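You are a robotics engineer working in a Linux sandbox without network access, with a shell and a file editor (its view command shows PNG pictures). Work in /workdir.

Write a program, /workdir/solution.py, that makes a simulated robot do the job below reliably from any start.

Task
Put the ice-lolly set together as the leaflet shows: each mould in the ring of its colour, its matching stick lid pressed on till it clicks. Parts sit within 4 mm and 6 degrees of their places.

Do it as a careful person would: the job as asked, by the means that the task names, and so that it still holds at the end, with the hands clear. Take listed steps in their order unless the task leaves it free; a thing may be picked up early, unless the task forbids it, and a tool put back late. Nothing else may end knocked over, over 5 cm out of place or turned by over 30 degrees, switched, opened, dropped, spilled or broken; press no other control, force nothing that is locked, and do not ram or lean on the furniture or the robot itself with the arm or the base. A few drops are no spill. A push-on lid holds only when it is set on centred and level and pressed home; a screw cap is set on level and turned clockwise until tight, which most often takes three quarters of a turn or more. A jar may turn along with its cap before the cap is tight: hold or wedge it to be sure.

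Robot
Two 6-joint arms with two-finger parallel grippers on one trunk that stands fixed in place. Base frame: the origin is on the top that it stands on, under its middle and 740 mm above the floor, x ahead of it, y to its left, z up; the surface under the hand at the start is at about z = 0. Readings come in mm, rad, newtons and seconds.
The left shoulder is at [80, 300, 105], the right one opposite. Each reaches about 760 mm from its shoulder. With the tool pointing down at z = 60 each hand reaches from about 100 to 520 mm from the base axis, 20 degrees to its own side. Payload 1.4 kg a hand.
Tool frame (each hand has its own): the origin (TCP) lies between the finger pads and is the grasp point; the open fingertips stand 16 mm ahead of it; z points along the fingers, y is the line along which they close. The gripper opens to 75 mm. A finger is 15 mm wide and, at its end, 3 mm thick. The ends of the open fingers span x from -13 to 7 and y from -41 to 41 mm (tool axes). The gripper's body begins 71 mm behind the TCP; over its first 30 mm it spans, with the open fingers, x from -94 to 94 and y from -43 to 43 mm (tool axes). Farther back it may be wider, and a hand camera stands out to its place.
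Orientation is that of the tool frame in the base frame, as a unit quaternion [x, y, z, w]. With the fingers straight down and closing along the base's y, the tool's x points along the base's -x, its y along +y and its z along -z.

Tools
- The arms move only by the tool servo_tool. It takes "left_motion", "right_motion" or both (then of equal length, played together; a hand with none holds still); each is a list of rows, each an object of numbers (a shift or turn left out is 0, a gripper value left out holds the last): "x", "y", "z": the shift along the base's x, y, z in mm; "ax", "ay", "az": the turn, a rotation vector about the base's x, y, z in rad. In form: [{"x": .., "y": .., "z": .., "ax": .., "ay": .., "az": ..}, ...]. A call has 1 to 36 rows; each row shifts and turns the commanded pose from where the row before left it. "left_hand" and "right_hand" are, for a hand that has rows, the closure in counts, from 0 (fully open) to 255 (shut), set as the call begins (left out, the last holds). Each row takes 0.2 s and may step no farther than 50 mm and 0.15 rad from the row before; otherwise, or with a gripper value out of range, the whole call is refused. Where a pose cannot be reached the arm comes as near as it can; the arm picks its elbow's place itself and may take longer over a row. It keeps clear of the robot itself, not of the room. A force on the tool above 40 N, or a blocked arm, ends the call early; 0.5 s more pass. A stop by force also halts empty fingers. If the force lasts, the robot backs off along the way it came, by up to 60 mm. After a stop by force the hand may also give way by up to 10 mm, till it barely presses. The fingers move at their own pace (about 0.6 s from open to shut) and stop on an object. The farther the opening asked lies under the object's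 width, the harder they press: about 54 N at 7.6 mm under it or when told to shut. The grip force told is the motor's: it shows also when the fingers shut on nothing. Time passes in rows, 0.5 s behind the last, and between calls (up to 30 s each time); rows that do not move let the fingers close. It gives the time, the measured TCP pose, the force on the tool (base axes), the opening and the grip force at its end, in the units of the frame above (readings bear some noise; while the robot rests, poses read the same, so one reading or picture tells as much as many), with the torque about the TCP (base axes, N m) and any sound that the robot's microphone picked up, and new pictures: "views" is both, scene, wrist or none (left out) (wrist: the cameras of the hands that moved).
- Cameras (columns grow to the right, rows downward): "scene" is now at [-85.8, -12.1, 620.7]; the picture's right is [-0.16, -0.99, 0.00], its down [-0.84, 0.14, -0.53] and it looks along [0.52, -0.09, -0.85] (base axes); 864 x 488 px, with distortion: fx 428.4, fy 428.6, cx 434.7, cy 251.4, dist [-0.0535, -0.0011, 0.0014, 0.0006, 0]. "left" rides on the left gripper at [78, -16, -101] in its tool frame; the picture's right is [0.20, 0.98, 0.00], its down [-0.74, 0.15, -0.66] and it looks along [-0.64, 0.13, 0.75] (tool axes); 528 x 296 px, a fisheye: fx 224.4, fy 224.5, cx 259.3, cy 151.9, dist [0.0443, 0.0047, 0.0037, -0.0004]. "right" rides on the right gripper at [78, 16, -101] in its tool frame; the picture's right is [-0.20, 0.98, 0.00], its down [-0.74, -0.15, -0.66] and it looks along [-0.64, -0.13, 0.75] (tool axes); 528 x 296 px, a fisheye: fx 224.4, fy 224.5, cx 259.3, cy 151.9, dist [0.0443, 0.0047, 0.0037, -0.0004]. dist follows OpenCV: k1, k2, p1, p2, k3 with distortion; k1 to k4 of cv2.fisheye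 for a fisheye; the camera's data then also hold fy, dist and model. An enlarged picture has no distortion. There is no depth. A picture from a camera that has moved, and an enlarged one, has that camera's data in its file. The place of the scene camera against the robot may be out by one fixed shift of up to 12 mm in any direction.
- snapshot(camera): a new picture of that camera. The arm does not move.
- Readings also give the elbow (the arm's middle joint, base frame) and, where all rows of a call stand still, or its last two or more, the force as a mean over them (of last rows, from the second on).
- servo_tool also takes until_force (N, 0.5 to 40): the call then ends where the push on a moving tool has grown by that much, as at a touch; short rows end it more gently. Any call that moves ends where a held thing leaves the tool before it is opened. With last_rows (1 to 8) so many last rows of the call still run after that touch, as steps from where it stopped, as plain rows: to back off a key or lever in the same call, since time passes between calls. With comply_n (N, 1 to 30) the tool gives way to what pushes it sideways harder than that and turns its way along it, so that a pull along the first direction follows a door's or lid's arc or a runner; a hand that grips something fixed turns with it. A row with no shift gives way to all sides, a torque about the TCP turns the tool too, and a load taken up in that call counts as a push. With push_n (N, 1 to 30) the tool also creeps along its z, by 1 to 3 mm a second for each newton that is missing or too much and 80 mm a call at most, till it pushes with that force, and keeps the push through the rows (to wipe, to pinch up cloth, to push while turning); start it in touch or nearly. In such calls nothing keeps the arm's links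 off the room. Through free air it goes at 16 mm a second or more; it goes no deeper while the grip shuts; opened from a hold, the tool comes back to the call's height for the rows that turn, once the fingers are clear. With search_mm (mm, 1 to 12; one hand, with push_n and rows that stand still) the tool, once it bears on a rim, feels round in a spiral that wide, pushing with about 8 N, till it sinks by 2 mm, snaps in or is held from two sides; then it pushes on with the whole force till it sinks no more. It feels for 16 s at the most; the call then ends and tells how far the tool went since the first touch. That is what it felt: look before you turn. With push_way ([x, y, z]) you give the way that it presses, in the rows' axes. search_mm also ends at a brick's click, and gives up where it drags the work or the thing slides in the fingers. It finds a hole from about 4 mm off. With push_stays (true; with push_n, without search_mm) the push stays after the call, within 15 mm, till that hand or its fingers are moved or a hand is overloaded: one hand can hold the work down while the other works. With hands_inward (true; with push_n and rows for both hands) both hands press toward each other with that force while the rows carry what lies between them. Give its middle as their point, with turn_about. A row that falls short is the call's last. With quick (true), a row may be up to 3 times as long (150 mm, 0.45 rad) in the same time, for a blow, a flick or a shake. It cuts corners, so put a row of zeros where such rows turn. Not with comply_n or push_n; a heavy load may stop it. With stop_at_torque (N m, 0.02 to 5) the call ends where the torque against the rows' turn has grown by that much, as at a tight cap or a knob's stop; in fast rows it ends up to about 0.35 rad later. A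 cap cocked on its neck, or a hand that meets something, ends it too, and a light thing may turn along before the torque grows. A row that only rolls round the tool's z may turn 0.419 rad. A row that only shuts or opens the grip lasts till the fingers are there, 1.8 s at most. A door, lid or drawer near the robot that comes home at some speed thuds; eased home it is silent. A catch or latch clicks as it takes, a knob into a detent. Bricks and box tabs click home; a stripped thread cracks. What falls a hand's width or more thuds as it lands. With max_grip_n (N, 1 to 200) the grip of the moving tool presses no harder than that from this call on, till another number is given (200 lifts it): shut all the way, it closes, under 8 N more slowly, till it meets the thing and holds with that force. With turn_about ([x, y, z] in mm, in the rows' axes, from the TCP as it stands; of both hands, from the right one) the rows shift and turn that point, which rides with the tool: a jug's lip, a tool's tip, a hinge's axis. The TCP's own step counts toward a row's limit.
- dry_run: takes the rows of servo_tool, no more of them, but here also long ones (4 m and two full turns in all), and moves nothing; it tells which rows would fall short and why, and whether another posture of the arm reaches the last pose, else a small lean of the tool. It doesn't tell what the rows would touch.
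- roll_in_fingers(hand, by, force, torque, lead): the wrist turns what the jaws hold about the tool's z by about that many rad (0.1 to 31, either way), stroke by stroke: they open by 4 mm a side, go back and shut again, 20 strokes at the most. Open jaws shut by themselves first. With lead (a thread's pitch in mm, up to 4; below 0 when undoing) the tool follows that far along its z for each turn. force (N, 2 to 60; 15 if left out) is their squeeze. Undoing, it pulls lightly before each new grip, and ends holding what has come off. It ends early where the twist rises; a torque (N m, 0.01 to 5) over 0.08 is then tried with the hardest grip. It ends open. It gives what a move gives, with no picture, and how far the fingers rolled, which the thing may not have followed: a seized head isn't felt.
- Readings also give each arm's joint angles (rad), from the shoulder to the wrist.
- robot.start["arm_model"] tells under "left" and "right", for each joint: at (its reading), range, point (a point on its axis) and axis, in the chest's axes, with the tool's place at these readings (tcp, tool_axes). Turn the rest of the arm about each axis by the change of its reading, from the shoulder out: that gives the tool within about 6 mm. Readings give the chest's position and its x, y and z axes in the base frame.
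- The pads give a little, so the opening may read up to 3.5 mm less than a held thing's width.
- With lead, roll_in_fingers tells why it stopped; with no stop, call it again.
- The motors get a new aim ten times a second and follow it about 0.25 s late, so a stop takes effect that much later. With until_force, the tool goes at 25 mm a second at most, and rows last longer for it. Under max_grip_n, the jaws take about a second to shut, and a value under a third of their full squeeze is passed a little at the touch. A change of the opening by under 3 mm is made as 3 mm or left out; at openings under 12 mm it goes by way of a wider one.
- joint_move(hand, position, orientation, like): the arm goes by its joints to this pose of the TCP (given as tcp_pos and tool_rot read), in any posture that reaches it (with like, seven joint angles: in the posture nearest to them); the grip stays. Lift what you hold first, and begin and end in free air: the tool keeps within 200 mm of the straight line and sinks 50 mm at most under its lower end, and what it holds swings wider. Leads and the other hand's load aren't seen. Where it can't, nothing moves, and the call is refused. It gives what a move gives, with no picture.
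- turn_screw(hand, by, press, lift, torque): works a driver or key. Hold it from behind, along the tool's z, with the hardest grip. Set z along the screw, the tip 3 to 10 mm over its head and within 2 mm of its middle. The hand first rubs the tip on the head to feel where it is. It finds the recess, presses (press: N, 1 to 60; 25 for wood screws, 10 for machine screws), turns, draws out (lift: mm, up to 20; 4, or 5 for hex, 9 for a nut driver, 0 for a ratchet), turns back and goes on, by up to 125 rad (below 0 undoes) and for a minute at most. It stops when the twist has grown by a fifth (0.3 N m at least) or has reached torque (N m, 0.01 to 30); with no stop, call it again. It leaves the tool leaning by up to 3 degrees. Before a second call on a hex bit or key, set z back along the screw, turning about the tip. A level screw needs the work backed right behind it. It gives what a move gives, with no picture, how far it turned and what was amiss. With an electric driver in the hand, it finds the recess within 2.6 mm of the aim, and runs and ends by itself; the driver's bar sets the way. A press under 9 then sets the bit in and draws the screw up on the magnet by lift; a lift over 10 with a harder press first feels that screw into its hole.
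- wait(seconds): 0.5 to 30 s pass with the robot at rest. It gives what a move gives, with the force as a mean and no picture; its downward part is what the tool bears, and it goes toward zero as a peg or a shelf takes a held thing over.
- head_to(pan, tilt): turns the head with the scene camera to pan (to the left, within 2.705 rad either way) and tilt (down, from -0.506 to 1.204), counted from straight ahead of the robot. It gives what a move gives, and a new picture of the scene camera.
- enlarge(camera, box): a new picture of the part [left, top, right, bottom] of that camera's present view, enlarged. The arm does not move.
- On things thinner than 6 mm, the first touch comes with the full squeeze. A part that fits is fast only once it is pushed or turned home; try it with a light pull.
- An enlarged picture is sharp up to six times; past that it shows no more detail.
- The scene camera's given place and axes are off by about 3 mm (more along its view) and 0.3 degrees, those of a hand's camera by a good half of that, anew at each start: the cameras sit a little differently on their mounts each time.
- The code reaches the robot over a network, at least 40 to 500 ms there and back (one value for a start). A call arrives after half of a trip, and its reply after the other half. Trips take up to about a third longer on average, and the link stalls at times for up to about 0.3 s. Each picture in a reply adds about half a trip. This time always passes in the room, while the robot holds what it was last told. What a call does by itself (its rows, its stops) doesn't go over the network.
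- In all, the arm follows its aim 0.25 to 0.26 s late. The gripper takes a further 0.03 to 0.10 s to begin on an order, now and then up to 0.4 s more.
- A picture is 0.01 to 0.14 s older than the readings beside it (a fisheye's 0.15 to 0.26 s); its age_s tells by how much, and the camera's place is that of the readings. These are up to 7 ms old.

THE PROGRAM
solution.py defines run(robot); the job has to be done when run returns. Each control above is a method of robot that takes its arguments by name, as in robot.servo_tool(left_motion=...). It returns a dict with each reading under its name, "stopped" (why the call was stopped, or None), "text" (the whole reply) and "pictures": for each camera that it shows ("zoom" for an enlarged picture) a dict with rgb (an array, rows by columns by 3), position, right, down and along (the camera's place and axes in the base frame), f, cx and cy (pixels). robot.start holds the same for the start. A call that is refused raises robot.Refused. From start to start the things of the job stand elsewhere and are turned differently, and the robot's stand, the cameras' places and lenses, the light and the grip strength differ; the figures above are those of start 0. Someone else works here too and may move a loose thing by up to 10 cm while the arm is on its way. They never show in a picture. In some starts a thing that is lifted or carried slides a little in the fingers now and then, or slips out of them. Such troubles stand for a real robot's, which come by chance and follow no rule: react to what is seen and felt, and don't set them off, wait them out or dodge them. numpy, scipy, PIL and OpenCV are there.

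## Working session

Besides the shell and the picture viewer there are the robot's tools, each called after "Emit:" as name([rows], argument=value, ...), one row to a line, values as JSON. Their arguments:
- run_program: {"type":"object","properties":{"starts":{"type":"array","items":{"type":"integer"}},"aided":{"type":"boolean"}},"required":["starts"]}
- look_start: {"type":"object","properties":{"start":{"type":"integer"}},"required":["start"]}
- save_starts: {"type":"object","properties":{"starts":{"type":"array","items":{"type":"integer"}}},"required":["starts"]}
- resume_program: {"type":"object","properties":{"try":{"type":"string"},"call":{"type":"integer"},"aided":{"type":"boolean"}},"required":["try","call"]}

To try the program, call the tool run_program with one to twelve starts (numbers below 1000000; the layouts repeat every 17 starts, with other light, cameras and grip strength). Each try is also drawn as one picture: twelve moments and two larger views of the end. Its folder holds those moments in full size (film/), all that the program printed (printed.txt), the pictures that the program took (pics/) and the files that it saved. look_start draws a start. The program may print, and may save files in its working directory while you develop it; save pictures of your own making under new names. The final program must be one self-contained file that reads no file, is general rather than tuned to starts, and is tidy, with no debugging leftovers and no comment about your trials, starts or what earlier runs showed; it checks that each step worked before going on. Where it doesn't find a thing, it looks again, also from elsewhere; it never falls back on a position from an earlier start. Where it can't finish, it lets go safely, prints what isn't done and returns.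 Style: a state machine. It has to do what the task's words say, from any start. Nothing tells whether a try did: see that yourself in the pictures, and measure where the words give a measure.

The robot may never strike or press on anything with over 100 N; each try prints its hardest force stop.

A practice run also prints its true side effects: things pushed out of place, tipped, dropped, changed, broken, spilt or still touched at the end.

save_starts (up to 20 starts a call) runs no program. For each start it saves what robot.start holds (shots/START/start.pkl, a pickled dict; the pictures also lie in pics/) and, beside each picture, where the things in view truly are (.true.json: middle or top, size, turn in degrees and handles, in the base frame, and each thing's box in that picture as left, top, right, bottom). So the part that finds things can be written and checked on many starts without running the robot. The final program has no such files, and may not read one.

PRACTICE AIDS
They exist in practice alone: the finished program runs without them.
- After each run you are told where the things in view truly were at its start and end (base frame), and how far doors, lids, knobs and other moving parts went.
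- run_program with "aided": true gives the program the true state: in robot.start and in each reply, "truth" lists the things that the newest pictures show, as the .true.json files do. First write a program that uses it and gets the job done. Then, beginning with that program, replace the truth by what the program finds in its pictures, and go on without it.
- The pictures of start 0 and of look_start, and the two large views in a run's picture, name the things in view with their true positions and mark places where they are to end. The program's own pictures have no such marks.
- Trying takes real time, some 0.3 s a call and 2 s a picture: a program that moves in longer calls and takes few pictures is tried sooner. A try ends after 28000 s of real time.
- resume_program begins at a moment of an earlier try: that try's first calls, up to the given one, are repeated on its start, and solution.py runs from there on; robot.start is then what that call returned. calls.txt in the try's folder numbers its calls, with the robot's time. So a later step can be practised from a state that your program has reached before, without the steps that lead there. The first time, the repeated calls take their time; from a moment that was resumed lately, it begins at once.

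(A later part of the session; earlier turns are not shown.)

```bash
cd /workdir && awk '$2>185 && $2<300' runs/055_start198/calls.txt | tr '\n' ';'; echo; ls runs/055_start198/pics | grep png | awk -F_ '$1>85 && $1<150' | tr '\n' ' '; echo; wc -l src/*; cat dev.py
```

```text
74 186.8 s servo_tool;75 187.0 s snapshot;76 187.3 s enlarge;77 188.9 s servo_tool;78 190.0 s servo_tool;79 191.0 s servo_tool;80 191.1 s enlarge;81 192.5 s servo_tool;82 192.6 s enlarge;83 194.0 s servo_tool;84 194.1 s enlarge;85 195.5 s servo_tool;86 196.5 s servo_tool;87 197.6 s servo_tool;88 197.7 s enlarge;89 200.1 s servo_tool;90 200.2 s enlarge;91 202.2 s servo_tool;92 205.4 s servo_tool;93 212.4 s servo_tool;94 212.6 s enlarge;95 212.8 s snapshot;96 214.7 s servo_tool;97 222.2 s servo_tool;98 222.3 s snapshot;99 222.6 s enlarge;100 226.6 s servo_tool;101 227.7 s servo_tool;102 228.7 s servo_tool;103 230.3 s servo_tool;104 232.8 s servo_tool;105 232.9 s enlarge;106 233.9 s servo_tool;107 235.2 s servo_tool;108 243.0 s servo_tool;109 244.1 s servo_tool;110 244.2 s enlarge;111 244.4 s enlarge;112 244.6 s enlarge;113 244.8 s enlarge;114 244.9 s enlarge;115 245.2 s enlarge;116 245.3 s enlarge;117 245.5 s enlarge;118 245.7 s enlarge;119 248.9 s snapshot;120 256.7 s servo_tool;121 256.8 s snapshot;122 257.1 s enlarge;123 263.0 s servo_tool;124 269.2 s servo_tool;125 269.3 s snapshot;126 269.7 s enlarge;127 273.7 s servo_tool;128 274.7 s servo_tool;129 276.5 s servo_tool;130 278.8 s servo_tool;131 278.9 s enlarge;132 286.8 s servo_tool;133 286.9 s snapshot;134 287.3 s enlarge;135 288.6 s servo_tool;136 291.4 s servo_tool;137 293.1 s servo_tool;138 296.3 s servo_tool;
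091_scene.png 092_scene.png 094_right.png 095_zoom.png 100_zoom.png 102_zoom.png 104_zoom.png 108_zoom.png 111_zoom.png 116_zoom.png 117_scene.png 120_right.png 121_zoom.png 128_zoom.png 134_zoom.png 135_zoom.png 136_zoom.png 137_zoom.png 138_zoom.png 139_zoom.png 140_zoom.png 141_zoom.png 142_zoom.png 143_scene.png 145_right.png 146_zoom.png 
   291 src/old_vision.txt
   178 src/p1_geometry.py
   221 src/p2_shapes.py
   278 src/p3_vision.py
   410 src/p4_finding.py
   293 src/p5_arm.py
   512 src/p6_planning.py
   728 src/p7_job.py
  2911 total
"""Development wrapper: logs calls, states and fits to files in the run's folder."""
import sys, pickle, time, traceback, json, glob, os, copyreg
sys.path.insert(0,'/workdir')
import core
from core import *
from dv import overlay, undump
np.set_printoptions(precision=1,suppress=True,linewidth=200)
cv2.setNumThreads(1)
LOG=open('log.txt','w'); TRACK=open('track.txt','w')
def log(*a): print(*a,file=LOG,flush=True)
class Proxy:
    def __init__(s,robot,n=0): s.r=robot; s.start=robot.start; s.Refused=robot.Refused; s.n=n; s.truth={}; s.note(robot.start); s.t=0
    def note(s,rep):
        t=rep.get('truth') or []
        for o in (t['things'] if isinstance(t,dict) else t):
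            old=s.truth.get(o['name']); s.truth[o['name']]=o
            if old and 'shirt' not in o['name'] and norm(np.subtract(o['centre'],old['centre']))>6 and not (JOB and JOB.part and tname(JOB.part)==o['name'] and JOB.hold is not None): log('  MOVED',o['name'],old['centre'],'->',o['centre'],'t',o.get('tilt'),'call',s.n)
    def __getattr__(s,name):
        f=getattr(s.r,name)
        def call(**k):
            s.n+=1; rep=f(**k); s.note(rep)
            if name=='enlarge' and k['camera'] in HANDS:
                a=JOB.arms[HANDS.index(k['camera'])]; d=rep['pictures']['zoom']['position']-(forward(a.hand,a.q)@a.mount)[:3,3]
                if norm(d)>0.6: log('   #drift',d)
            if name=='joint_move':
                h=k['hand']; T=forward(h,joints_from_reading(h,rep[h+'_joint angles'])); G=JOB.arms[HANDS.index(h)].aim
                log(f"   ANCHOR #{s.n} t{rep['time']} {h} off",T[:3,3]-G[:3,3],f"{np.degrees(apart(T,G)[1]):.1f}d",rep['stopped'],rep['text'][:100].replace('\n',' | '))
            if name=='servo_tool':
                s.t=rep['time']
                extra=[l for l in rep['text'].split('\n') if l and not l.startswith(('left_','right_','time','chest','head','truth')) and 'allow a turn' not in l and 'so far' not in l and l!=rep['stopped']]
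                h='left' if 'left_motion' in k else 'right'; a=JOB.arms[HANDS.index(h)]
                q=joints_from_reading(h,rep[h+'_joint angles']); T=forward(h,q); qc=inverse(h,a.aim)[0]
                opts={x:v for x,v in k.items() if not x.endswith('motion')}
                who=sys._getframe(3).f_code.co_name; G=stepped(a.aim,-a.lead)
                print(json.dumps([h,who,JOB.hold is not None,a.q.tolist(),qc.tolist(),q.tolist(),rep[h+'_ft_force'],rep[h+'_torque']]),file=TRACK,flush=True)
                log(f"   #{s.n} t{rep['time']} {h[0]} {who} {len(k[h+'_motion'])} {opts or ''} off",T[:3,3]-G[:3,3],f"{np.degrees(apart(T,G)[1]):.1f}d F",rep[h+'_ft_force'],'gap',rep[h+'_finger_gap'],*(['T',rep[h+'_torque'],[(o['centre'],o['tilt']) for n,o in s.truth.items() if n.startswith(JOB.part.colour)]] if who=='push' else []),*(['**',rep['stopped'],extra] if extra or rep['stopped'] else []))
            return rep
        return call
JOB=None; FITS=[0]
def tname(t): return {'plate':'white rack plate','stand':'steel lolly stand'}.get(t.kind) or f"{t.colour} {'lolly mould' if t.kind=='mould' else 'stick lid'}"
def brief(t): return f"{t.name} {t.middle()} t{np.degrees(np.arccos(np.clip(t.T[2,2],-1,1))):.0f}{'' if t.sure else ' unsure'}"
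_assess=Job.assess; CASES=open('cases.pkl','wb')
_fit=core.fit_thing
def fit_thing_kept(*a,**k):
    f=_fit(*a,**k); fit_thing_kept.last=(a[0],f); return f
core.fit_thing=fit_thing_kept
def assess(self,thing,view,slack,reach=12.0,least=0.18):
    T,merit=_assess(self,thing,view,slack,reach,least); shown,f=fit_thing_kept.last
    k=1
    while sys._getframe(k).f_code.co_name in('measured','locate','ring_in','mouth_in'): k+=1
    who=sys._getframe(k).f_code.co_name; o=self.robot.truth.get(tname(thing))
    pickle.dump(dict(call=self.robot.n,who=who,T=view.T,white=self.white if view.size[0]>600 else self.arm.white,thing=(thing.kind,thing.T,thing.colour),slack=slack,reach=reach,clicked=set(self.clicked),
        things=[(t.kind,t.T,t.colour,t.seated) for t in self.things if t is not thing],truth=o,tool=self.arm.tool()),CASES); CASES.flush()
    if who=='likeliest':
        fr=sys._getframe(k); trials=fr.f_locals['trials']; HOLDS_.append((merit*trials[len(HOLDS_)][3],thing.T,shown,f))
        if len(HOLDS_)<len(trials): return T,merit
        j=int(np.argmax([h[0] for h in HOLDS_])); m,_,shown,f=HOLDS_[j]; before=HOLDS_[0][1]; who=sys._getframe(k+1).f_code.co_name+f'[{j}]'; HOLDS_.clear()
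    else: m,before=merit,thing.T
    FITS[0]+=1; n=FITS[0]
    turn=angle_between(f.T[:3,2],before[:3,2]) if thing.shape else apart(f.T,before)[1]
    tr=f"| vs truth {(thing.middle(f.T)+(11*EZ if thing.kind=='plate' else 0))-o['centre']} t{o['tilt']}" if o else ''
    log(f"  fit{n} {who} {thing.name} at",f.T[:3,3],f"t{np.degrees(np.arccos(min(1,f.T[2,2]))):.1f} moved",f.T[:3,3]-before[:3,3],f"{np.degrees(turn):.1f}d n={f.count} share={f.share:.2f}{'' if m else ' REJECTED'}",tr)
    cv2.imwrite(f'fit{n:03d}.jpg',overlay(view,[(s,T) for c,s,T in shown.placed(f.T) if c in HUES]),[1,80])
    return T,merit
Job.assess=assess; HOLDS_=[]
_mouth=Job.mouth_in
def mouth_in(self,view,mould):
    T=_mouth(self,view,mould); o=self.robot.truth.get(tname(mould))
    log(f'  mouth height {view.T[2,3]-97:.0f} at',T[:3,3],*(['vs truth',mould.middle(T)-o['centre']] if o else []))
    return T
Job.mouth_in=mouth_in
_conf=Sight.confirms
def confirms(self,thing):
    r=_conf(self,thing)
    if not r:
        FITS[0]+=1; log(f'  fit{FITS[0]} NOT CONFIRMED',brief(thing),self.agreement(thing,self.view.mask(thing.colour)) if thing.shape else '')
        cv2.imwrite(f'fit{FITS[0]:03d}.jpg',overlay(self.view,[(s,T) for c,s,T in thing.placed()]),[1,80])
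    return r
Sight.confirms=confirms
_fp=Sight.find_parts
def find_parts(self,colour,kinds):
    r=_fp(self,colour,kinds)
    if JOB.robot.n>15:
        for p in r: log('  found',brief(p))
    return r
Sight.find_parts=find_parts
_learn=Arm.learn
def learn(self,view,things,doubt):
    n=len(self.marks); m=_learn(self,view,things,doubt); FITS[0]+=1
    e=self.error
    log(f"  fit{FITS[0]} learn {self.hand} doubt {doubt:.0f} miss {m or -1:.1f} marks +{len(self.marks)-n} q",self.q,'err',np.degrees(e[:6]),e[6:9])
    cv2.imwrite(f'fit{FITS[0]:03d}.jpg',overlay(view,[(s,T) for t in things for c,s,T in t.placed() if c in COLOURS and apply(inv(view.T),T[:3,3])[2]>60],2),[1,70])
    return m
Arm.learn=learn
RISK=[0]; _adopt=Job.adopt
def adopt(self,part,plan):
    m=_adopt(self,part,plan)
    if m: RISK[0]=m.risk
    return m
Job.adopt=adopt
def slim(cls,drop):
    def make(o): return (object.__new__,(cls,),{k:v for k,v in vars(o).items() if k not in drop})
    return make
class Pk(pickle.Pickler):
    dispatch_table={**copyreg.dispatch_table,View:slim(View,('image','hsv','masks','edges')),Planner:slim(Planner,('grips',))}
    def persistent_id(s,o): return 'robot' if isinstance(o,Proxy) else None
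def dump(job,f): Pk(open(f,'wb')).dump(job)
def wrap_state(name):
    f=getattr(Job,name)
    def g(self):
        t=time.process_time(); log(f"> {name} {self.part.name if self.part and name not in ('choose','check','survey') else ''} call {self.robot.n}")
        if name in SAVE_AT: dump(self,f'state_{self.robot.n}_{name}.pkl')
        try: r=f(self)
        except Exception as e: log('!!',name,repr(e)); dump(self,f'trouble_{self.robot.n}.pkl'); raise
        if name=='choose' and r and r.__name__=='reach':
            take,put=self.take,self.put; G=inv(take.part_T)@take.tool
            log(f"  PLAN {brief(self.part)} {take.arm.hand} w{take.width:.0f} lean {np.degrees(np.arctan2(np.hypot(G[0,2],G[1,2]),-G[2,2]))*np.sign(-G[2,0]):.0f} r{RISK[0]:.1f} to",
                *(['SEAT'] if self.to_seat else [put.part_T[:3,3],f"t{np.degrees(np.arccos(min(1,put.part_T[2,2]))):.0f}"] if put else ['ROLL' if take.stroke else 'PINCH']),'ways at',G[:3,3],'z',take.tool[:3,2].round(2).tolist(),*[np.round(w).astype(int).tolist() for w in (take.empty,take.loaded)+((put.loaded,put.empty) if put else ())],f'cpu {time.process_time()-t:.1f}')
            COUNT['carries']+=1
        if name=='verify': log('  VERIFIED' if self.part.seated else '  rests',brief(self.part))
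        if STOP and STOP(self,name): return None
        return r
    g.__name__=name; setattr(Job,name,g)
SAVE_AT=('choose','seat_lid','press','recover','seat_plate'); STOP=None; COUNT={'carries':0}
STATES=[n for n in 'audit begin check survey calibrate inspect search choose reach grasp carry lay_down seat_plate seat_mould seat_lid press release verify recover unload let_go take_back finish give_up roll approach'.split() if hasattr(Job,n)]
for n in STATES: wrap_state(n)
def run(robot,resume=None,state=None):
    global JOB
    t=time.time()
    if resume:
        _,n,name=os.path.basename(resume)[:-4].split('_',2); P=Proxy(robot,int(n)); JOB=undump('/workdir/runs/'+resume,P)
        JOB.planner.grips=Planner(JOB.arms,JOB.things).grips
        if not hasattr(JOB,'audit_due'): JOB.audit_due=True
        for a in JOB.arms:
            if not hasattr(a,'low'): a.low,a.high=JOINT_LOW,JOINT_HIGH
            if not hasattr(a,'postures'): a.postures,a.doubt=[a.q]*12,7.
        for thing in JOB.things: thing.shape=SHAPES.get(thing.kind); thing.members=Thing(thing.kind,thing.T,thing.colour).members
    else: P=Proxy(robot); JOB=Job(P); name='begin'
    import builtins
    core.print=lambda *a: log('PRINT',*a)
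    try: JOB.run(getattr(JOB,state or name))
    except Exception: log(traceback.format_exc()); print(traceback.format_exc()[-500:])
    json.dump(P.truth,open('end.json','w'))
    print(f'calls {P.n} undone {len(JOB.undone())} carries {COUNT["carries"]} troubles {JOB.troubles} real {time.time()-t:.0f}s cpu {time.process_time():.0f}s')
```

```bash
cd /workdir && cat src/p7_job.py
```

```text
# ---------------------------------------------------------------------------
# The job
# ---------------------------------------------------------------------------

# The leaflet's steps, each a kind of part and the colours that it may take in any order.
STEPS = [("plate", (None,))] + [(kind, row) for kind in ("mould", "lid") for row in (COLOURS[:3], COLOURS[3:])]
PARTS = [(kind, colour) for kind, colours in STEPS for colour in colours]
RACKS = (("mould rack", 1), ("lid rack", -1))
PRESS_FORCES = (7, 13, 18, 24, 30)
HEAD = {"pan": -0.12, "tilt": 0.97}
HEAD_ASIDE = ({"pan": -0.9, "tilt": 1.05}, {"pan": 0.75, "tilt": 1.05})
IN_HAND = (4, 4, 4, 0.15, 0.15, 0.15)
LEVEL = (4, 4, 2, 0.004, 0.004, 0.02)
STILL = (4, 4, 2, 0.004, 0.004, 0.06)
WHOLE_SET = (4, 4, 3, 0.004, 0.004, 0.006)
IN_RING = (0.7, 0.7, 1.0, 0.2, 0.2, 0.02)
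PARTLY, PLAINLY = 0.18, 0.4     # the shares of an outline that have to fit a half hidden and a free part
RING_DEPTH = 44.0       # how far under its mouth a seated mould passes through its ring
EMPTY_GAP = 3.5         # fingers that have shut further than this hold nothing
SQUASH = 0.88           # the share of its width that is left of a lid which gives in the grip
MOST_TROUBLES, MOST_LOOKS, MOST_CARRIES = 45, 14, 15
WINDING_UP = 8          # further troubles that are borne while the hands are emptied and parked


def carried(tool, old, new, round_part):
    """The tool pose that follows a part from one pose to another; a round part's turn about its axis is left out."""
    turn = turn_from_to(old[:3, 2], new[:3, 2]) if round_part else rotvec(new @ inv(old))
    return shifted(turned(tool, turn, old[:3, 3]), new[:3, 3] - old[:3, 3])


def extent(members, margin):
    """Points that bound the members with a margin."""
    corners = np.vstack([points for _, shape, T in members for points in shape.corners(T, 8)])
    return np.vstack([corners + margin * way for way in np.vstack([np.eye(3), -np.eye(3)])])


class Job:
    """The state machine. Each state is a method that returns the next one."""

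    def __init__(self, robot):
        self.robot = robot
        self.arms = [Arm(robot, hand) for hand in HANDS]
        self.things = [Thing("robot", HERE)]
        self.planner = Planner(self.arms, self.things)
        self.white = self.lens = None
        self.level = HERE
        self.part = self.seat = self.arm = self.take = self.put = self.hold = None
        self.to_seat = False
        self.had_plate = False      # the plate has been seated on the stand
        self.audit_due = False      # parts of the set may have been disturbed since they were measured
        self.clicked = set()        # the colours whose lids have clicked home
        self.way_back = []          # tool poses that lead the working hand back into free space
        self.visited = []           # postures from which a hand has looked since the last carry
        self.unseen = NOTHING       # places where a missing part may still be
        self.troubles = self.searches = self.retries = 0
        self.carries = dict.fromkeys(PARTS, 0)

    def run(self, state):
        while state:
            try:
                state = state()
            except Exception as trouble:
                print(f"{state.__name__}: {trouble}")
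                self.troubles += 1
                state = self.recover if self.troubles < MOST_TROUBLES + WINDING_UP else self.report

    # What is known

    def known(self, kind, colour=None):
        return next((thing for thing in self.things if (thing.kind, thing.colour) == (kind, colour)), None)

    def note(self, thing):
        if thing:
            self.things[:] = [other for other in self.things if other.name != thing.name] + [thing]

    def seat_of(self, kind, colour):
        plate = self.known("plate")
        on_plate = kind != "plate" and plate and plate.seated
        plate_T = plate.T if on_plate else self.known("stand").T @ pose(PLATE_TOP * EZ)
        return plate_T if kind == "plate" else plate_T @ pose((*RINGS[colour], MOULD_TOP - PLATE_TOP))

    def in_ring(self, part):
        """Whether a mould, open or closed, is in its ring, upright or not."""
        plate = self.known("plate")
        return (bool(plate) and plate.seated and (part.kind == "mould" or part.colour in self.clicked)
                and alike(part.T, self.seat_of("mould", part.colour), 25, 0.45))

    def set_before(self, last):
        """The members of the set as it will stand up to the end of that part's step, without the part."""
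        count = 1 + next(k for k, (kind, colours) in enumerate(STEPS) if kind == last.kind and last.colour in colours)
        return members_of([Thing(kind, self.seat_of(kind, colour), colour) for kind, colours in STEPS[:count]
                           for colour in colours if (kind, colour) != (last.kind, last.colour)])

    def undone(self):
        return [name for name in PARTS if not (self.known(*name) and self.known(*name).seated)]

    def loose(self):
        """The parts that are still to be seated and have not been given up, in the leaflet's order."""
        return [self.known(*name) for name in self.undone() if self.known(*name) and self.carries[name] < MOST_CARRIES]

    def next_step(self):
        undone = self.undone()
        ready = [part for part in self.loose()
                 if {"plate": None, "mould": PARTS[0], "lid": ("mould", part.colour)}[part.kind] not in undone]
        steps = ([part for part in ready if part.kind == kind and part.colour in colours] for kind, colours in STEPS)
        return next(filter(None, steps), [])

    # Moving and looking

    def go(self, arm, q, margin=25.0):
        holding = arm is self.arm and self.hold is not None
        load = apply(self.hold, self.part.skin()) if holding else NOTHING
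        arm.sweep(self.planner.space(arm, self.part if holding else None).travel(q, load, margin))
        if holding:
            self.part.T = arm.tool() @ self.hold

    def park(self, keep=None):
        for arm in self.arms:
            if arm is not keep and norm(arm.target - PARK) > 0.2:
                self.go(arm, PARK)
                arm.anchor()

    def look_toward(self, points):
        """Takes a hand to a new posture that shows it the most of the points. Tells which hand and which points."""
        choices = []
        for arm in self.arms:
            q, sizes = self.planner.space(arm).lookouts(points, 30.0)
            novelty = np.min([np.ones(len(q))] + [norm(arm.camera(q)[:, :3, 3] - eye) / 150 for eye in self.visited], 0)
            choices += zip(sizes.sum(1) * novelty, [arm] * len(q), q, sizes > 0)
        _, arm, q, seen = max(choices, key=lambda choice: choice[0], default=(0, None, None, [False]))
        if not np.any(seen):
            return None, seen
        self.park(keep=arm)
        self.go(arm, q, 30.0)
        self.visited.append(arm.camera()[:3, 3])
        return arm, seen

    def hidden_places(self):
        """Points just over the table that the scene camera does not see well."""
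        points = np.array(list(product(np.arange(20, 780, 40), np.arange(-780, 640, 40), [28.0])))
        obstacles = Obstacles(members_of(self.things) + [member for arm in self.arms for member in arm.members()])
        points = points[obstacles.clearance(points[:, None], 0.0, 12.0) >= 12]
        lines = np.moveaxis(np.linspace(points, self.planner.eye, 50)[1:-12], 0, 1)
        return points[(obstacles.clearance(lines, 0.0, 10.0) < 10) | ~self.lens.shows(self.lens.project(points), 10)]

    def scene_view(self, picture):
        return View(picture, self.white, self.level @ camera_pose(picture))

    def scene_close_up(self, points):
        pixels = self.lens.project(points)
        half = np.clip((np.ptp(pixels, axis=0) / (16, 9)).max() * np.array([8, 4.5]), (96, 54), self.lens.size / 2)
        middle = np.clip((pixels.min(0) + pixels.max(0)) / 2, half, self.lens.size - half)
        box = [int(n) for n in np.r_[middle - half, middle + half]]
        return self.scene_view(self.robot.enlarge(camera="scene", box=box)["pictures"]["zoom"])

    def mosaic(self):
        width, height = self.lens.size
        tile = np.array([304, 171])
        corners = product(np.linspace(0, width - tile[0], 3), np.linspace(0, height - tile[1], 3))
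        boxes = [[int(n) for n in (*corner, *(corner + tile))] for corner in corners]
        tiles = [self.robot.enlarge(camera="scene", box=box)["pictures"]["zoom"] for box in boxes]
        return self.scene_view(stitch(tiles))

    def assess(self, thing, view, slack, reach=12.0, least=PARTLY):
        """The pose at which the view shows a thing that is expected nearby, and how well (0 if not well enough)."""
        others, floor = [other for other in self.things if other is not thing], -np.inf
        if thing.colour in self.clicked:
            thing = Thing("closed mould", thing.T, thing.colour)
            others = [other for other in others if other.colour != thing.colour]
        plate = self.known("plate")
        over_plate = plate and plate.seated and np.all(np.abs(apply(inv(plate.T), thing.middle())[:2]) < (110, 70))
        if thing.shape and over_plate:
            floor = PLATE_TOP       # the steel below mirrors the part
        fit = fit_thing(thing, view, slack, reach, others, floor, -RING_DEPTH * (slack is IN_RING))
        if fit.count < max(30, 0.3 * np.sum(fit.gap > -3)) or fit.share < least:
            return fit.T, 0.0
        if not thing.shape:
            return fit.T, fit.share
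        sight = Sight(view, self.things, halo=int(3 * view.focal[0] / norm(thing.middle() - view.T[:3, 3])))
        shown, missing = sight.agreement(Thing(thing.kind, fit.T), view.mask(thing.colour))
        return fit.T, (missing < 0.3 * shown) * (shown - 2 * missing) * (0.3 + 0.7 * fit.share)

    def measured(self, thing, view, slack, reach=12.0, least=PARTLY):
        T, merit = self.assess(thing, view, slack, reach, least)
        return T if merit > 0 else None

    def likeliest(self, thing, view, trials, least=PARTLY):
        """The best of several fits, each given as a pose to begin from, its slack, its reach and its weight."""
        before, results = thing.T, []
        for thing.T, slack, reach, weight in trials:
            T, merit = self.assess(thing, view, slack, reach, least)
            results.append((weight * merit, T))
        thing.T = before
        merit, T = max(results, key=lambda result: result[0])
        return T if merit > 0 else None

    def presumed(self, thing, view):
        """The pose of a thing that could not be measured, if the view does not speak against it."""
        if not Sight(view, self.things, halo=10).confirms(thing):
            raise Trouble(f"the {thing.name} is not where it was")
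        return thing.T

    def found_again(self, part, view):
        """The pose of a loose part that does not fit where it was expected, looked for in all of the view."""
        sight = Sight(view, [thing for thing in self.things if thing is not part])
        found = part.shape and part.colour not in self.clicked and sight.find_parts(part.colour, [part.kind])
        return found[0].T if found else self.presumed(part, view)

    def locate(self, thing, view, slack, within=np.inf):
        T = self.measured(thing, view, slack)
        return T if T is not None and apart(T, thing.T)[0] < within else self.presumed(thing, view)

    def ring_in(self, view):
        """The present part's seat, as the view shows the plate."""
        plate = self.known("plate")
        return self.locate(plate, view, LEVEL) @ inv(plate.T) @ self.seat

    def mouth_in(self, view, mould):
        """A seated mould's pose as a hand's view shows it.

        From close beside it, its glossy rim mirrors its neighbours, so the whole set is fitted instead.
        """
        T = self.locate(mould, view, LEVEL, within=8 + 3 * self.retries)
        if view.T[2, 3] > MOULD_TOP + 38:
            return T
        members = members_of([Thing("closed mould" if thing.colour in self.clicked else "mould", thing.T, thing.colour)
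                              for thing in self.things if thing.kind == "mould" and thing.seated])
        outlines = outlines_near(members, view, 8, self.part.placed(), PLATE_TOP + 3)
        body = [(colour, shape, inv(mould.T) @ T) for colour, shape, T in members]
        return fit_body(body, mould.T, outlines, WHOLE_SET, (5, 3, 2, 1.5, 1.2, 1, 1)).T

    def judge(self, part, view):
        """Measures a part in a view of the scene camera and notes if it is seated. Tells if it was made out."""
        plate, stand, upright = self.known("plate"), self.known("stand"), self.in_ring(part)
        if upright:
            T = self.measured(plate, view, LEVEL)
            plate.T = plate.T if T is None else pose(T[:3, 3] * (1, 1, 0) + PLATE_TOP * EZ, yaw_of(T) * EZ)
            part.T = self.seat_of(part.kind, part.colour)
        T = self.measured(part, view, IN_RING, 21) if upright else self.measured(part, view, NEARBY, least=PLAINLY)
        if T is None:
            return False
        if part is plate:
            part.seated = bool(stand) and np.all(np.less(apart(self.seat_of("plate", None), T), (3.5, 0.035)))
            self.had_plate |= part.seated
        else:
            part.seated = upright and alike(part.T, T, 4.0, rad(3.5 if part.colour in self.clicked else 4.5))
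        part.T, part.sure = part.T if upright and part.seated else T, True
        self.join(part)
        return True

    def join(self, part):
        """Keeps a lid that has clicked home and its mould together."""
        if part.colour in self.clicked:
            for kind, seated in (("lid", part.seated), ("mould", self.in_ring(part))):
                other = self.known(kind, part.colour) or Thing(kind, part.T, part.colour)
                other.T, other.seated = part.T, seated
                self.note(other)

    def find_missing(self, view):
        """Finds the things that are not known, and returns the parts among them."""
        before = list(self.things)
        if not self.known("plate"):
            self.note(find_plate(view))
        plate = self.known("plate")
        if plate and plate not in before and abs(plate.T[2, 3] - PLATE_TOP) < 5 and plate.T[2, 2] > 0.998:
            plate.seated = self.had_plate
            if plate.seated:
                self.note(Thing("stand", flat_pose(*plate.T[:2, 3], 0, yaw_of(plate.T))))
        if not self.known("stand"):
            self.note(find_stand(view))
            held = self.held()
            if self.known("stand"):     # parts may rest on it otherwise than was thought
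                self.things[:] = [thing for thing in self.things if thing is held or not self.crowds_set(thing, 5)]
        sight = Sight(view, self.things)
        for colour in COLOURS:
            kinds = KINDS[:1] if colour in self.clicked else KINDS
            for part in sight.find_parts(colour, [kind for kind in kinds if not self.known(kind, colour)]):
                self.note(part)
< truncated lines 281-407 >
...w.T[:3, 3]
        self.note(find_table(view))
        self.take_stock(view)
        return self.calibrate

    def calibrate(self):
        """Shows each hand's camera the things on its side of the table from several postures."""
        points = np.array([apply(T, shape.height.max() * EZ) for thing in self.things if thing.sure
                           for colour, shape, T in thing.placed() if colour in COLOURS])
        for arm in self.arms:
            self.park(keep=arm)
            own = points[np.argsort(norm(points - ARM_BASE[arm.hand] - 300 * EX))[:6 if arm.hand == "left" else 12]]
            while not arm.calibrated():
                margin = 30 + arm.doubt
                q, seen = self.planner.space(arm).lookouts(own, margin)
                novelty = np.min([norm((q - old) * (1.5, 1.5, 1.5, 1, 1, 0.6)) for old in arm.postures or [PARK]], 0)
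                worth = np.minimum(seen.sum(1), 5) * np.minimum(novelty, 1.5 if arm.postures else 0.1)
                arm.postures.append(q[worth.argmax()])
                self.go(arm, arm.postures[-1], margin)
                miss = arm.learn(arm.look(), self.things, arm.doubt)
                if miss is not None:
                    arm.doubt = np.clip(max(1.5 * miss, 0.6 * arm.doubt), 7, 32)
        return self.check

    def check(self):
        """Makes sure with the scene camera that everything is where it is believed to be."""
        self.park()
        sight = Sight(self.scene_view(self.robot.snapshot(camera="scene")["pictures"]["scene"]), self.things)
        return self.choose if all(sight.confirms(thing) for thing in self.things if thing.sure) else self.survey

    def audit(self):
        """Measures each mould in the set anew, with its lid if it has one."""
        self.park()
        self.audit_due = False
        for part in [thing for thing in self.things if thing.kind == "mould" and thing.seated]:
            self.judge(part, self.scene_close_up(extent(part.placed(), 35)))
        return self.check

    def survey(self):
        self.park()
        self.take_stock(self.mosaic())
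        return self.choose

    def search(self):
        """Looks for missing things, first with the head turned aside, then with the hands' cameras."""
        self.searches += 1
        stand = self.known("stand")
        if self.searches <= len(HEAD_ASIDE):
            self.park()
            self.robot.head_to(**HEAD_ASIDE[self.searches - 1])
            view = self.mosaic()
            self.robot.head_to(**HEAD)
            self.unseen = self.hidden_places()
            self.unseen = self.unseen[~(view.shows(view.project(self.unseen), 30) & (self.unseen[:, 0] > 200)
                                        & ~self.lens.shows(self.lens.project(self.unseen), 10))]
        else:
            arm, seen = self.look_toward(self.unseen)
            if not arm:
                self.searches = MOST_LOOKS
                return self.survey
            view, self.unseen = arm.look(), self.unseen[~seen]
        self.find_missing(view)
        return self.choose if self.known("stand") is stand else self.survey

    def inspect(self):
        """Has a hand's camera look at a part that the scene camera has not made out."""
        part = self.part
        arm, _ = self.look_toward(apply(part.T, part.skin(30.0)))
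        if not arm or len(self.visited) > 3 + self.searches:
            part.sure = True
            return self.choose
        arm.learn(arm.look(), self.things, 7.0)
        view = arm.look_closely(extent(part.placed(), 35))
        self.things.remove(part)
        self.find_missing(view)
        return self.choose

    def choose(self):
        """Decides what to do next: find, inspect, clear away or seat a part."""
        if self.troubles >= MOST_TROUBLES:
            return self.finish if self.hold is None else self.unload
        if self.audit_due:
            return self.audit
        if self.hold is not None:
            return self.carry if self.to_seat and self.known("stand") and self.part in self.next_step() else self.unload
        if not all(arm.calibrated() for arm in self.arms):
            return self.calibrate
        if self.known("stand") and all(self.known(*name) for name in PARTS):
            self.searches = 0
        elif self.searches < MOST_LOOKS:
            return self.search
        step = self.next_step() if self.known("stand") else []
        if not step:
            return self.finish
        for part in self.loose():
            if not part.sure and (part in step or self.crowds_set(part)):
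                self.part = part
                return self.inspect
        if (self.clear_way(step) or self.adopt_step(step, POOR_RISK) or self.make_room(step)
                or self.adopt_step(step, WORST_RISK)):
            return self.reach
        self.carries[step[0].kind, step[0].colour] += MOST_CARRIES / 3
        step[0].sure = not step[0].shape
        raise Trouble(f"no way to take the {step[0].name}")

    def reach(self):
        """Brings the open hand before the part and looks at it closely."""
        arm, part, take = self.arm, self.part, self.take
        self.park(keep=arm)
        self.planner.failed.append(take.tool)       # until it has worked
        arm.set_fingers(take.opening())
        self.go(arm, arm.solve(shifted(take.tool, take.empty[-1]))[0])
        arm.settle(5.0)
        arm.learn(arm.look(), self.things, 7.0)
        view = arm.look_closely(extent(part.placed(), 14))
        part.sure = part.seated = part.cleared = False
        if self.in_ring(part):
            T = self.measured(part, view, LEANING, 21)
            part.T = self.presumed(part, view) if T is None else T
        else:
            T = self.likeliest(part, view, [(part.T, STILL, 12, 1.15), (part.T, NEARBY, 12, 1)], PLAINLY)
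            part.T = self.found_again(part, view) if T is None else T
        if not alike(take.part_T, part.T, 30, 0.5):
            part.sure = True
            return self.check
        take.tool = carried(take.tool, take.part_T, part.T, part.shape)
        if not take.is_free():
            self.planner.failed.pop()
            part.sure = True
            return self.choose
        return self.approach

    def approach(self):
        """Moves the fingers in round or over the part."""
        arm, take = self.arm, self.take
        self.way_back = [shifted(take.tool, shift) for shift in take.empty]
        advance = arm.glide if self.put else arm.creep
        if advance(*self.way_back[::-1], take.tool, touch=12) and apart(arm.tool(), take.tool)[0] > 4:
            raise Trouble(f"the hand met something on its way to the {self.part.name}")
        arm.settle()
        return self.roll if take.stroke else self.grasp

    def roll(self):
        """Rolls the part out of its tight place under one finger. It has to be found again afterwards."""
        take = self.take
        self.things.remove(self.part)
        self.arm.glide(*[shifted(take.tool, shift) for shift in take.stroke], step=3.0)
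        self.way_back = []
        self.arm.glide(*[shifted(take.tool, take.stroke[-1] + shift) for shift in take.loaded])
        return self.survey

    def grasp(self):
        """Takes the part and lifts it, unless it only has to be stood upright in its ring."""
        arm, part, take = self.arm, self.part, self.take
        arm.set_fingers(0)
        if not 0.85 * take.width - 2.5 < arm.gap <= take.width + 3.5:      # edges sink into the pads
            raise Trouble(f"the fingers closed to {arm.gap} mm on the {part.name}")
        arm.opening, arm.clicks, self.hold, self.way_back = take.width, 0, inv(take.tool) @ part.T, []
        if not self.put:
            self.hold = squared(self.hold)
        if self.to_seat and self.in_ring(part):
            self.put, self.way_back = take, [shifted(take.tool, shift) for shift in take.loaded]
            return self.seat_mould
        arm.glide(*[shifted(take.tool, shift) for shift in take.loaded])
        self.measure_hold(must=False)
        self.planner.failed.pop()
        return self.carry

    def carry(self):
        """Takes the part to where it is to be put down, as it now lies in the hand."""
        arm, part = self.arm, self.part
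        if self.to_seat:
            self.seat = self.put.part_T = self.seat_of(part.kind, part.colour)
        put = self.put and self.planner.stance_for(arm, part, self.hold, self.take.width, self.put.part_T, WORST_RISK)
        if not put:
            return self.unload
        self.put, planned = put, self.hold
        self.go(arm, arm.solve(shifted(put.tool, put.loaded[-1]))[0])
        arm.learn(arm.look(), [thing for thing in self.things if thing.colour != part.colour], 10.0)
        self.measure_hold(must=self.to_seat)
        if not alike(self.hold, planned, 5, 0.1):
            return self.carry
        self.way_back = [shifted(put.tool, shift) for shift in put.loaded]
        if not self.to_seat:
            return self.lay_down
        return {"plate": self.seat_plate, "mould": self.seat_mould, "lid": self.seat_lid}[part.kind]

    def unload(self):
        """Finds a place where the part in the hand can be laid down."""
        if self.to_seat:
            self.planner.failed.append(self.put.tool)
        self.to_seat = False
        self.put = self.planner.set_down(self.arm, self.part, self.hold, self.take.width, self.seat)
        return self.carry if self.put else self.take_back

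    def lay_down(self):
        arm, put = self.arm, self.put
        tool = carried(put.tool, put.tool @ self.hold, put.part_T, self.part.shape)
        arm.settle()
        arm.glide(*[shifted(tool, shift) for shift in put.loaded[::-1]], shifted(tool, 0.5 * EZ), touch=7)
        if apart(arm.tool(), tool)[0] > 12:
            raise Trouble(f"the {self.part.name} met something on its way down")
        return self.release

    def seat_plate(self):
        """Lines the plate up with the pins as the scene camera sees both, and lowers it."""
        plate, target = self.part, self.seat
        holes = PIN_X * np.outer((-1, 1), EX)
        for _ in range(5):
            self.hover(target, 25)
            seen = self.locate(plate, self.scene_close_up(extent(plate.placed(), 10)), (5, 5, 0.3, 0.002, 0.002, 0.03))
            target = plate.T @ inv(seen) @ self.seat
            if norm((apply(seen, holes) - apply(self.seat, holes))[:, :2]).max() < 1.5:
                break
        self.lower(target, 1, 4.3, step=4, touch=14)
        self.measure_hold()
        if not alike(plate.T, target, 6, 0.05):
            raise Trouble("the plate did not go down over the pins")
        return self.release

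    def seat_mould(self):
        """Lines the mould up with its ring as the hand's camera sees both, and lowers it without pushing.

        Should its shoulder catch on the ring, it slides home once it is let go.
        """
        mould = self.part
        if not self.in_ring(mould):
            self.hover(self.seat, 54)
        target = self.ring_in(self.measure_hold([m for m in self.known("plate").placed() if m[0] == mould.colour]))
        self.hover(target, np.clip(mould.T[2, 3] - target[2, 3] + 5, 5, 47))
        self.lower(target, 2, 16, touch=7)
        return self.release

    def seat_lid(self):
        """Lines the lid up with its mould as the hand's camera sees both, and sets it in."""
        mould = self.known("mould", self.part.colour)
        self.hover(mould.T, 32 if self.retries == 1 else 60)
        target = self.mouth_in(self.measure_hold(mould.placed()), mould)
        self.hover(target, 13)
        self.lower(target, 0, 9.0 if self.retries else 4.3, step=3, touch=14)
        return self.press

    def press(self):
        """Presses the lid straight down, harder and harder, until it clicks or slides off."""
        arm, lid, start = self.arm, self.part, self.arm.tool()
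        for before, force in zip((0,) + PRESS_FORCES, PRESS_FORCES):
            arm.push(lid.T[:3, 3], before, force)
            if arm.clicks or arm.force[2] > 28 or norm((arm.tool() - start)[:2, 3]) > 7.5:
                break
        arm.push(lid.T[:3, 3], force, 0)
        if not arm.clicks:
            raise Trouble(f"the {lid.name} did not click")
        return self.release

    def release(self):
        arm, part = self.arm, self.part
        if arm.clicks and part.kind == "lid":
            self.clicked.add(part.colour)
        tool = arm.tool(arm.target)
        part.T = self.seat if self.to_seat else self.put.part_T
        self.hold, self.way_back = None, [shifted(tool, shift) for shift in self.put.empty]
        arm.set_fingers(self.put.opening())
        arm.glide(*self.way_back)
        self.way_back = []
        return self.verify

    def verify(self):
        """Measures with the scene camera where the part has come to rest."""
        self.park()
        made_out = self.judge(self.part, self.scene_close_up(extent(self.part.placed(), 15)))
        self.audit_due = not self.loose()
        return self.check if made_out else self.survey

    def recover(self):
        """Backs away. A part that is still in the hand gets two more tries and is then laid down."""
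        self.audit_due = True
        for arm in self.arms:
            arm.retreat()
        if self.held() and self.part.kind == "lid" and (self.arm.clicks or self.part.colour in self.clicked):
            return self.release
        way_back, self.way_back = self.way_back, []
        if way_back:
            if not self.held():
                self.arm.set_fingers(self.take.opening())
            self.arm.glide(*way_back)
        if not self.held():
            return self.survey
        self.retries += 1
        if self.retries <= 4:
            return self.check if self.retries <= 2 else self.unload
        return self.take_back if self.retries == 5 else self.let_go

    def take_back(self):
        """Brings a part for which there is no other place back over the spot that it came from."""
        self.go(self.arm, self.arm.solve(shifted(self.take.tool, self.take.loaded[-1]))[0])
        return self.let_go

    def let_go(self):
        """Lowers the part in the hand straight down until it rests on something, and leaves it there."""
        arm, tool = self.arm, self.arm.tool()
        drop = apply(tool @ self.hold, self.part.skin())[:, 2].min()
        drops = [d for d in np.linspace(0, drop, 30) if along(arm, tool, [-d * EZ])[1].min() > 0]
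        arm.glide(shifted(tool, -max(drops, default=0.0) * EZ), touch=7)
        self.things.remove(self.part)
        self.hold = None
        arm.set_fingers(arm.gap + SPARE_OPENING)
        arm.glide(tool)
        return self.survey

    def finish(self):
        self.park()
        return self.report

    def report(self):
        for kind, colour in self.undone():
            print(f"not done: the {Thing(kind, HERE, colour).name} is not in its place")
        return None


def run(robot):
    job = Job(robot)
    job.run(job.begin)
```

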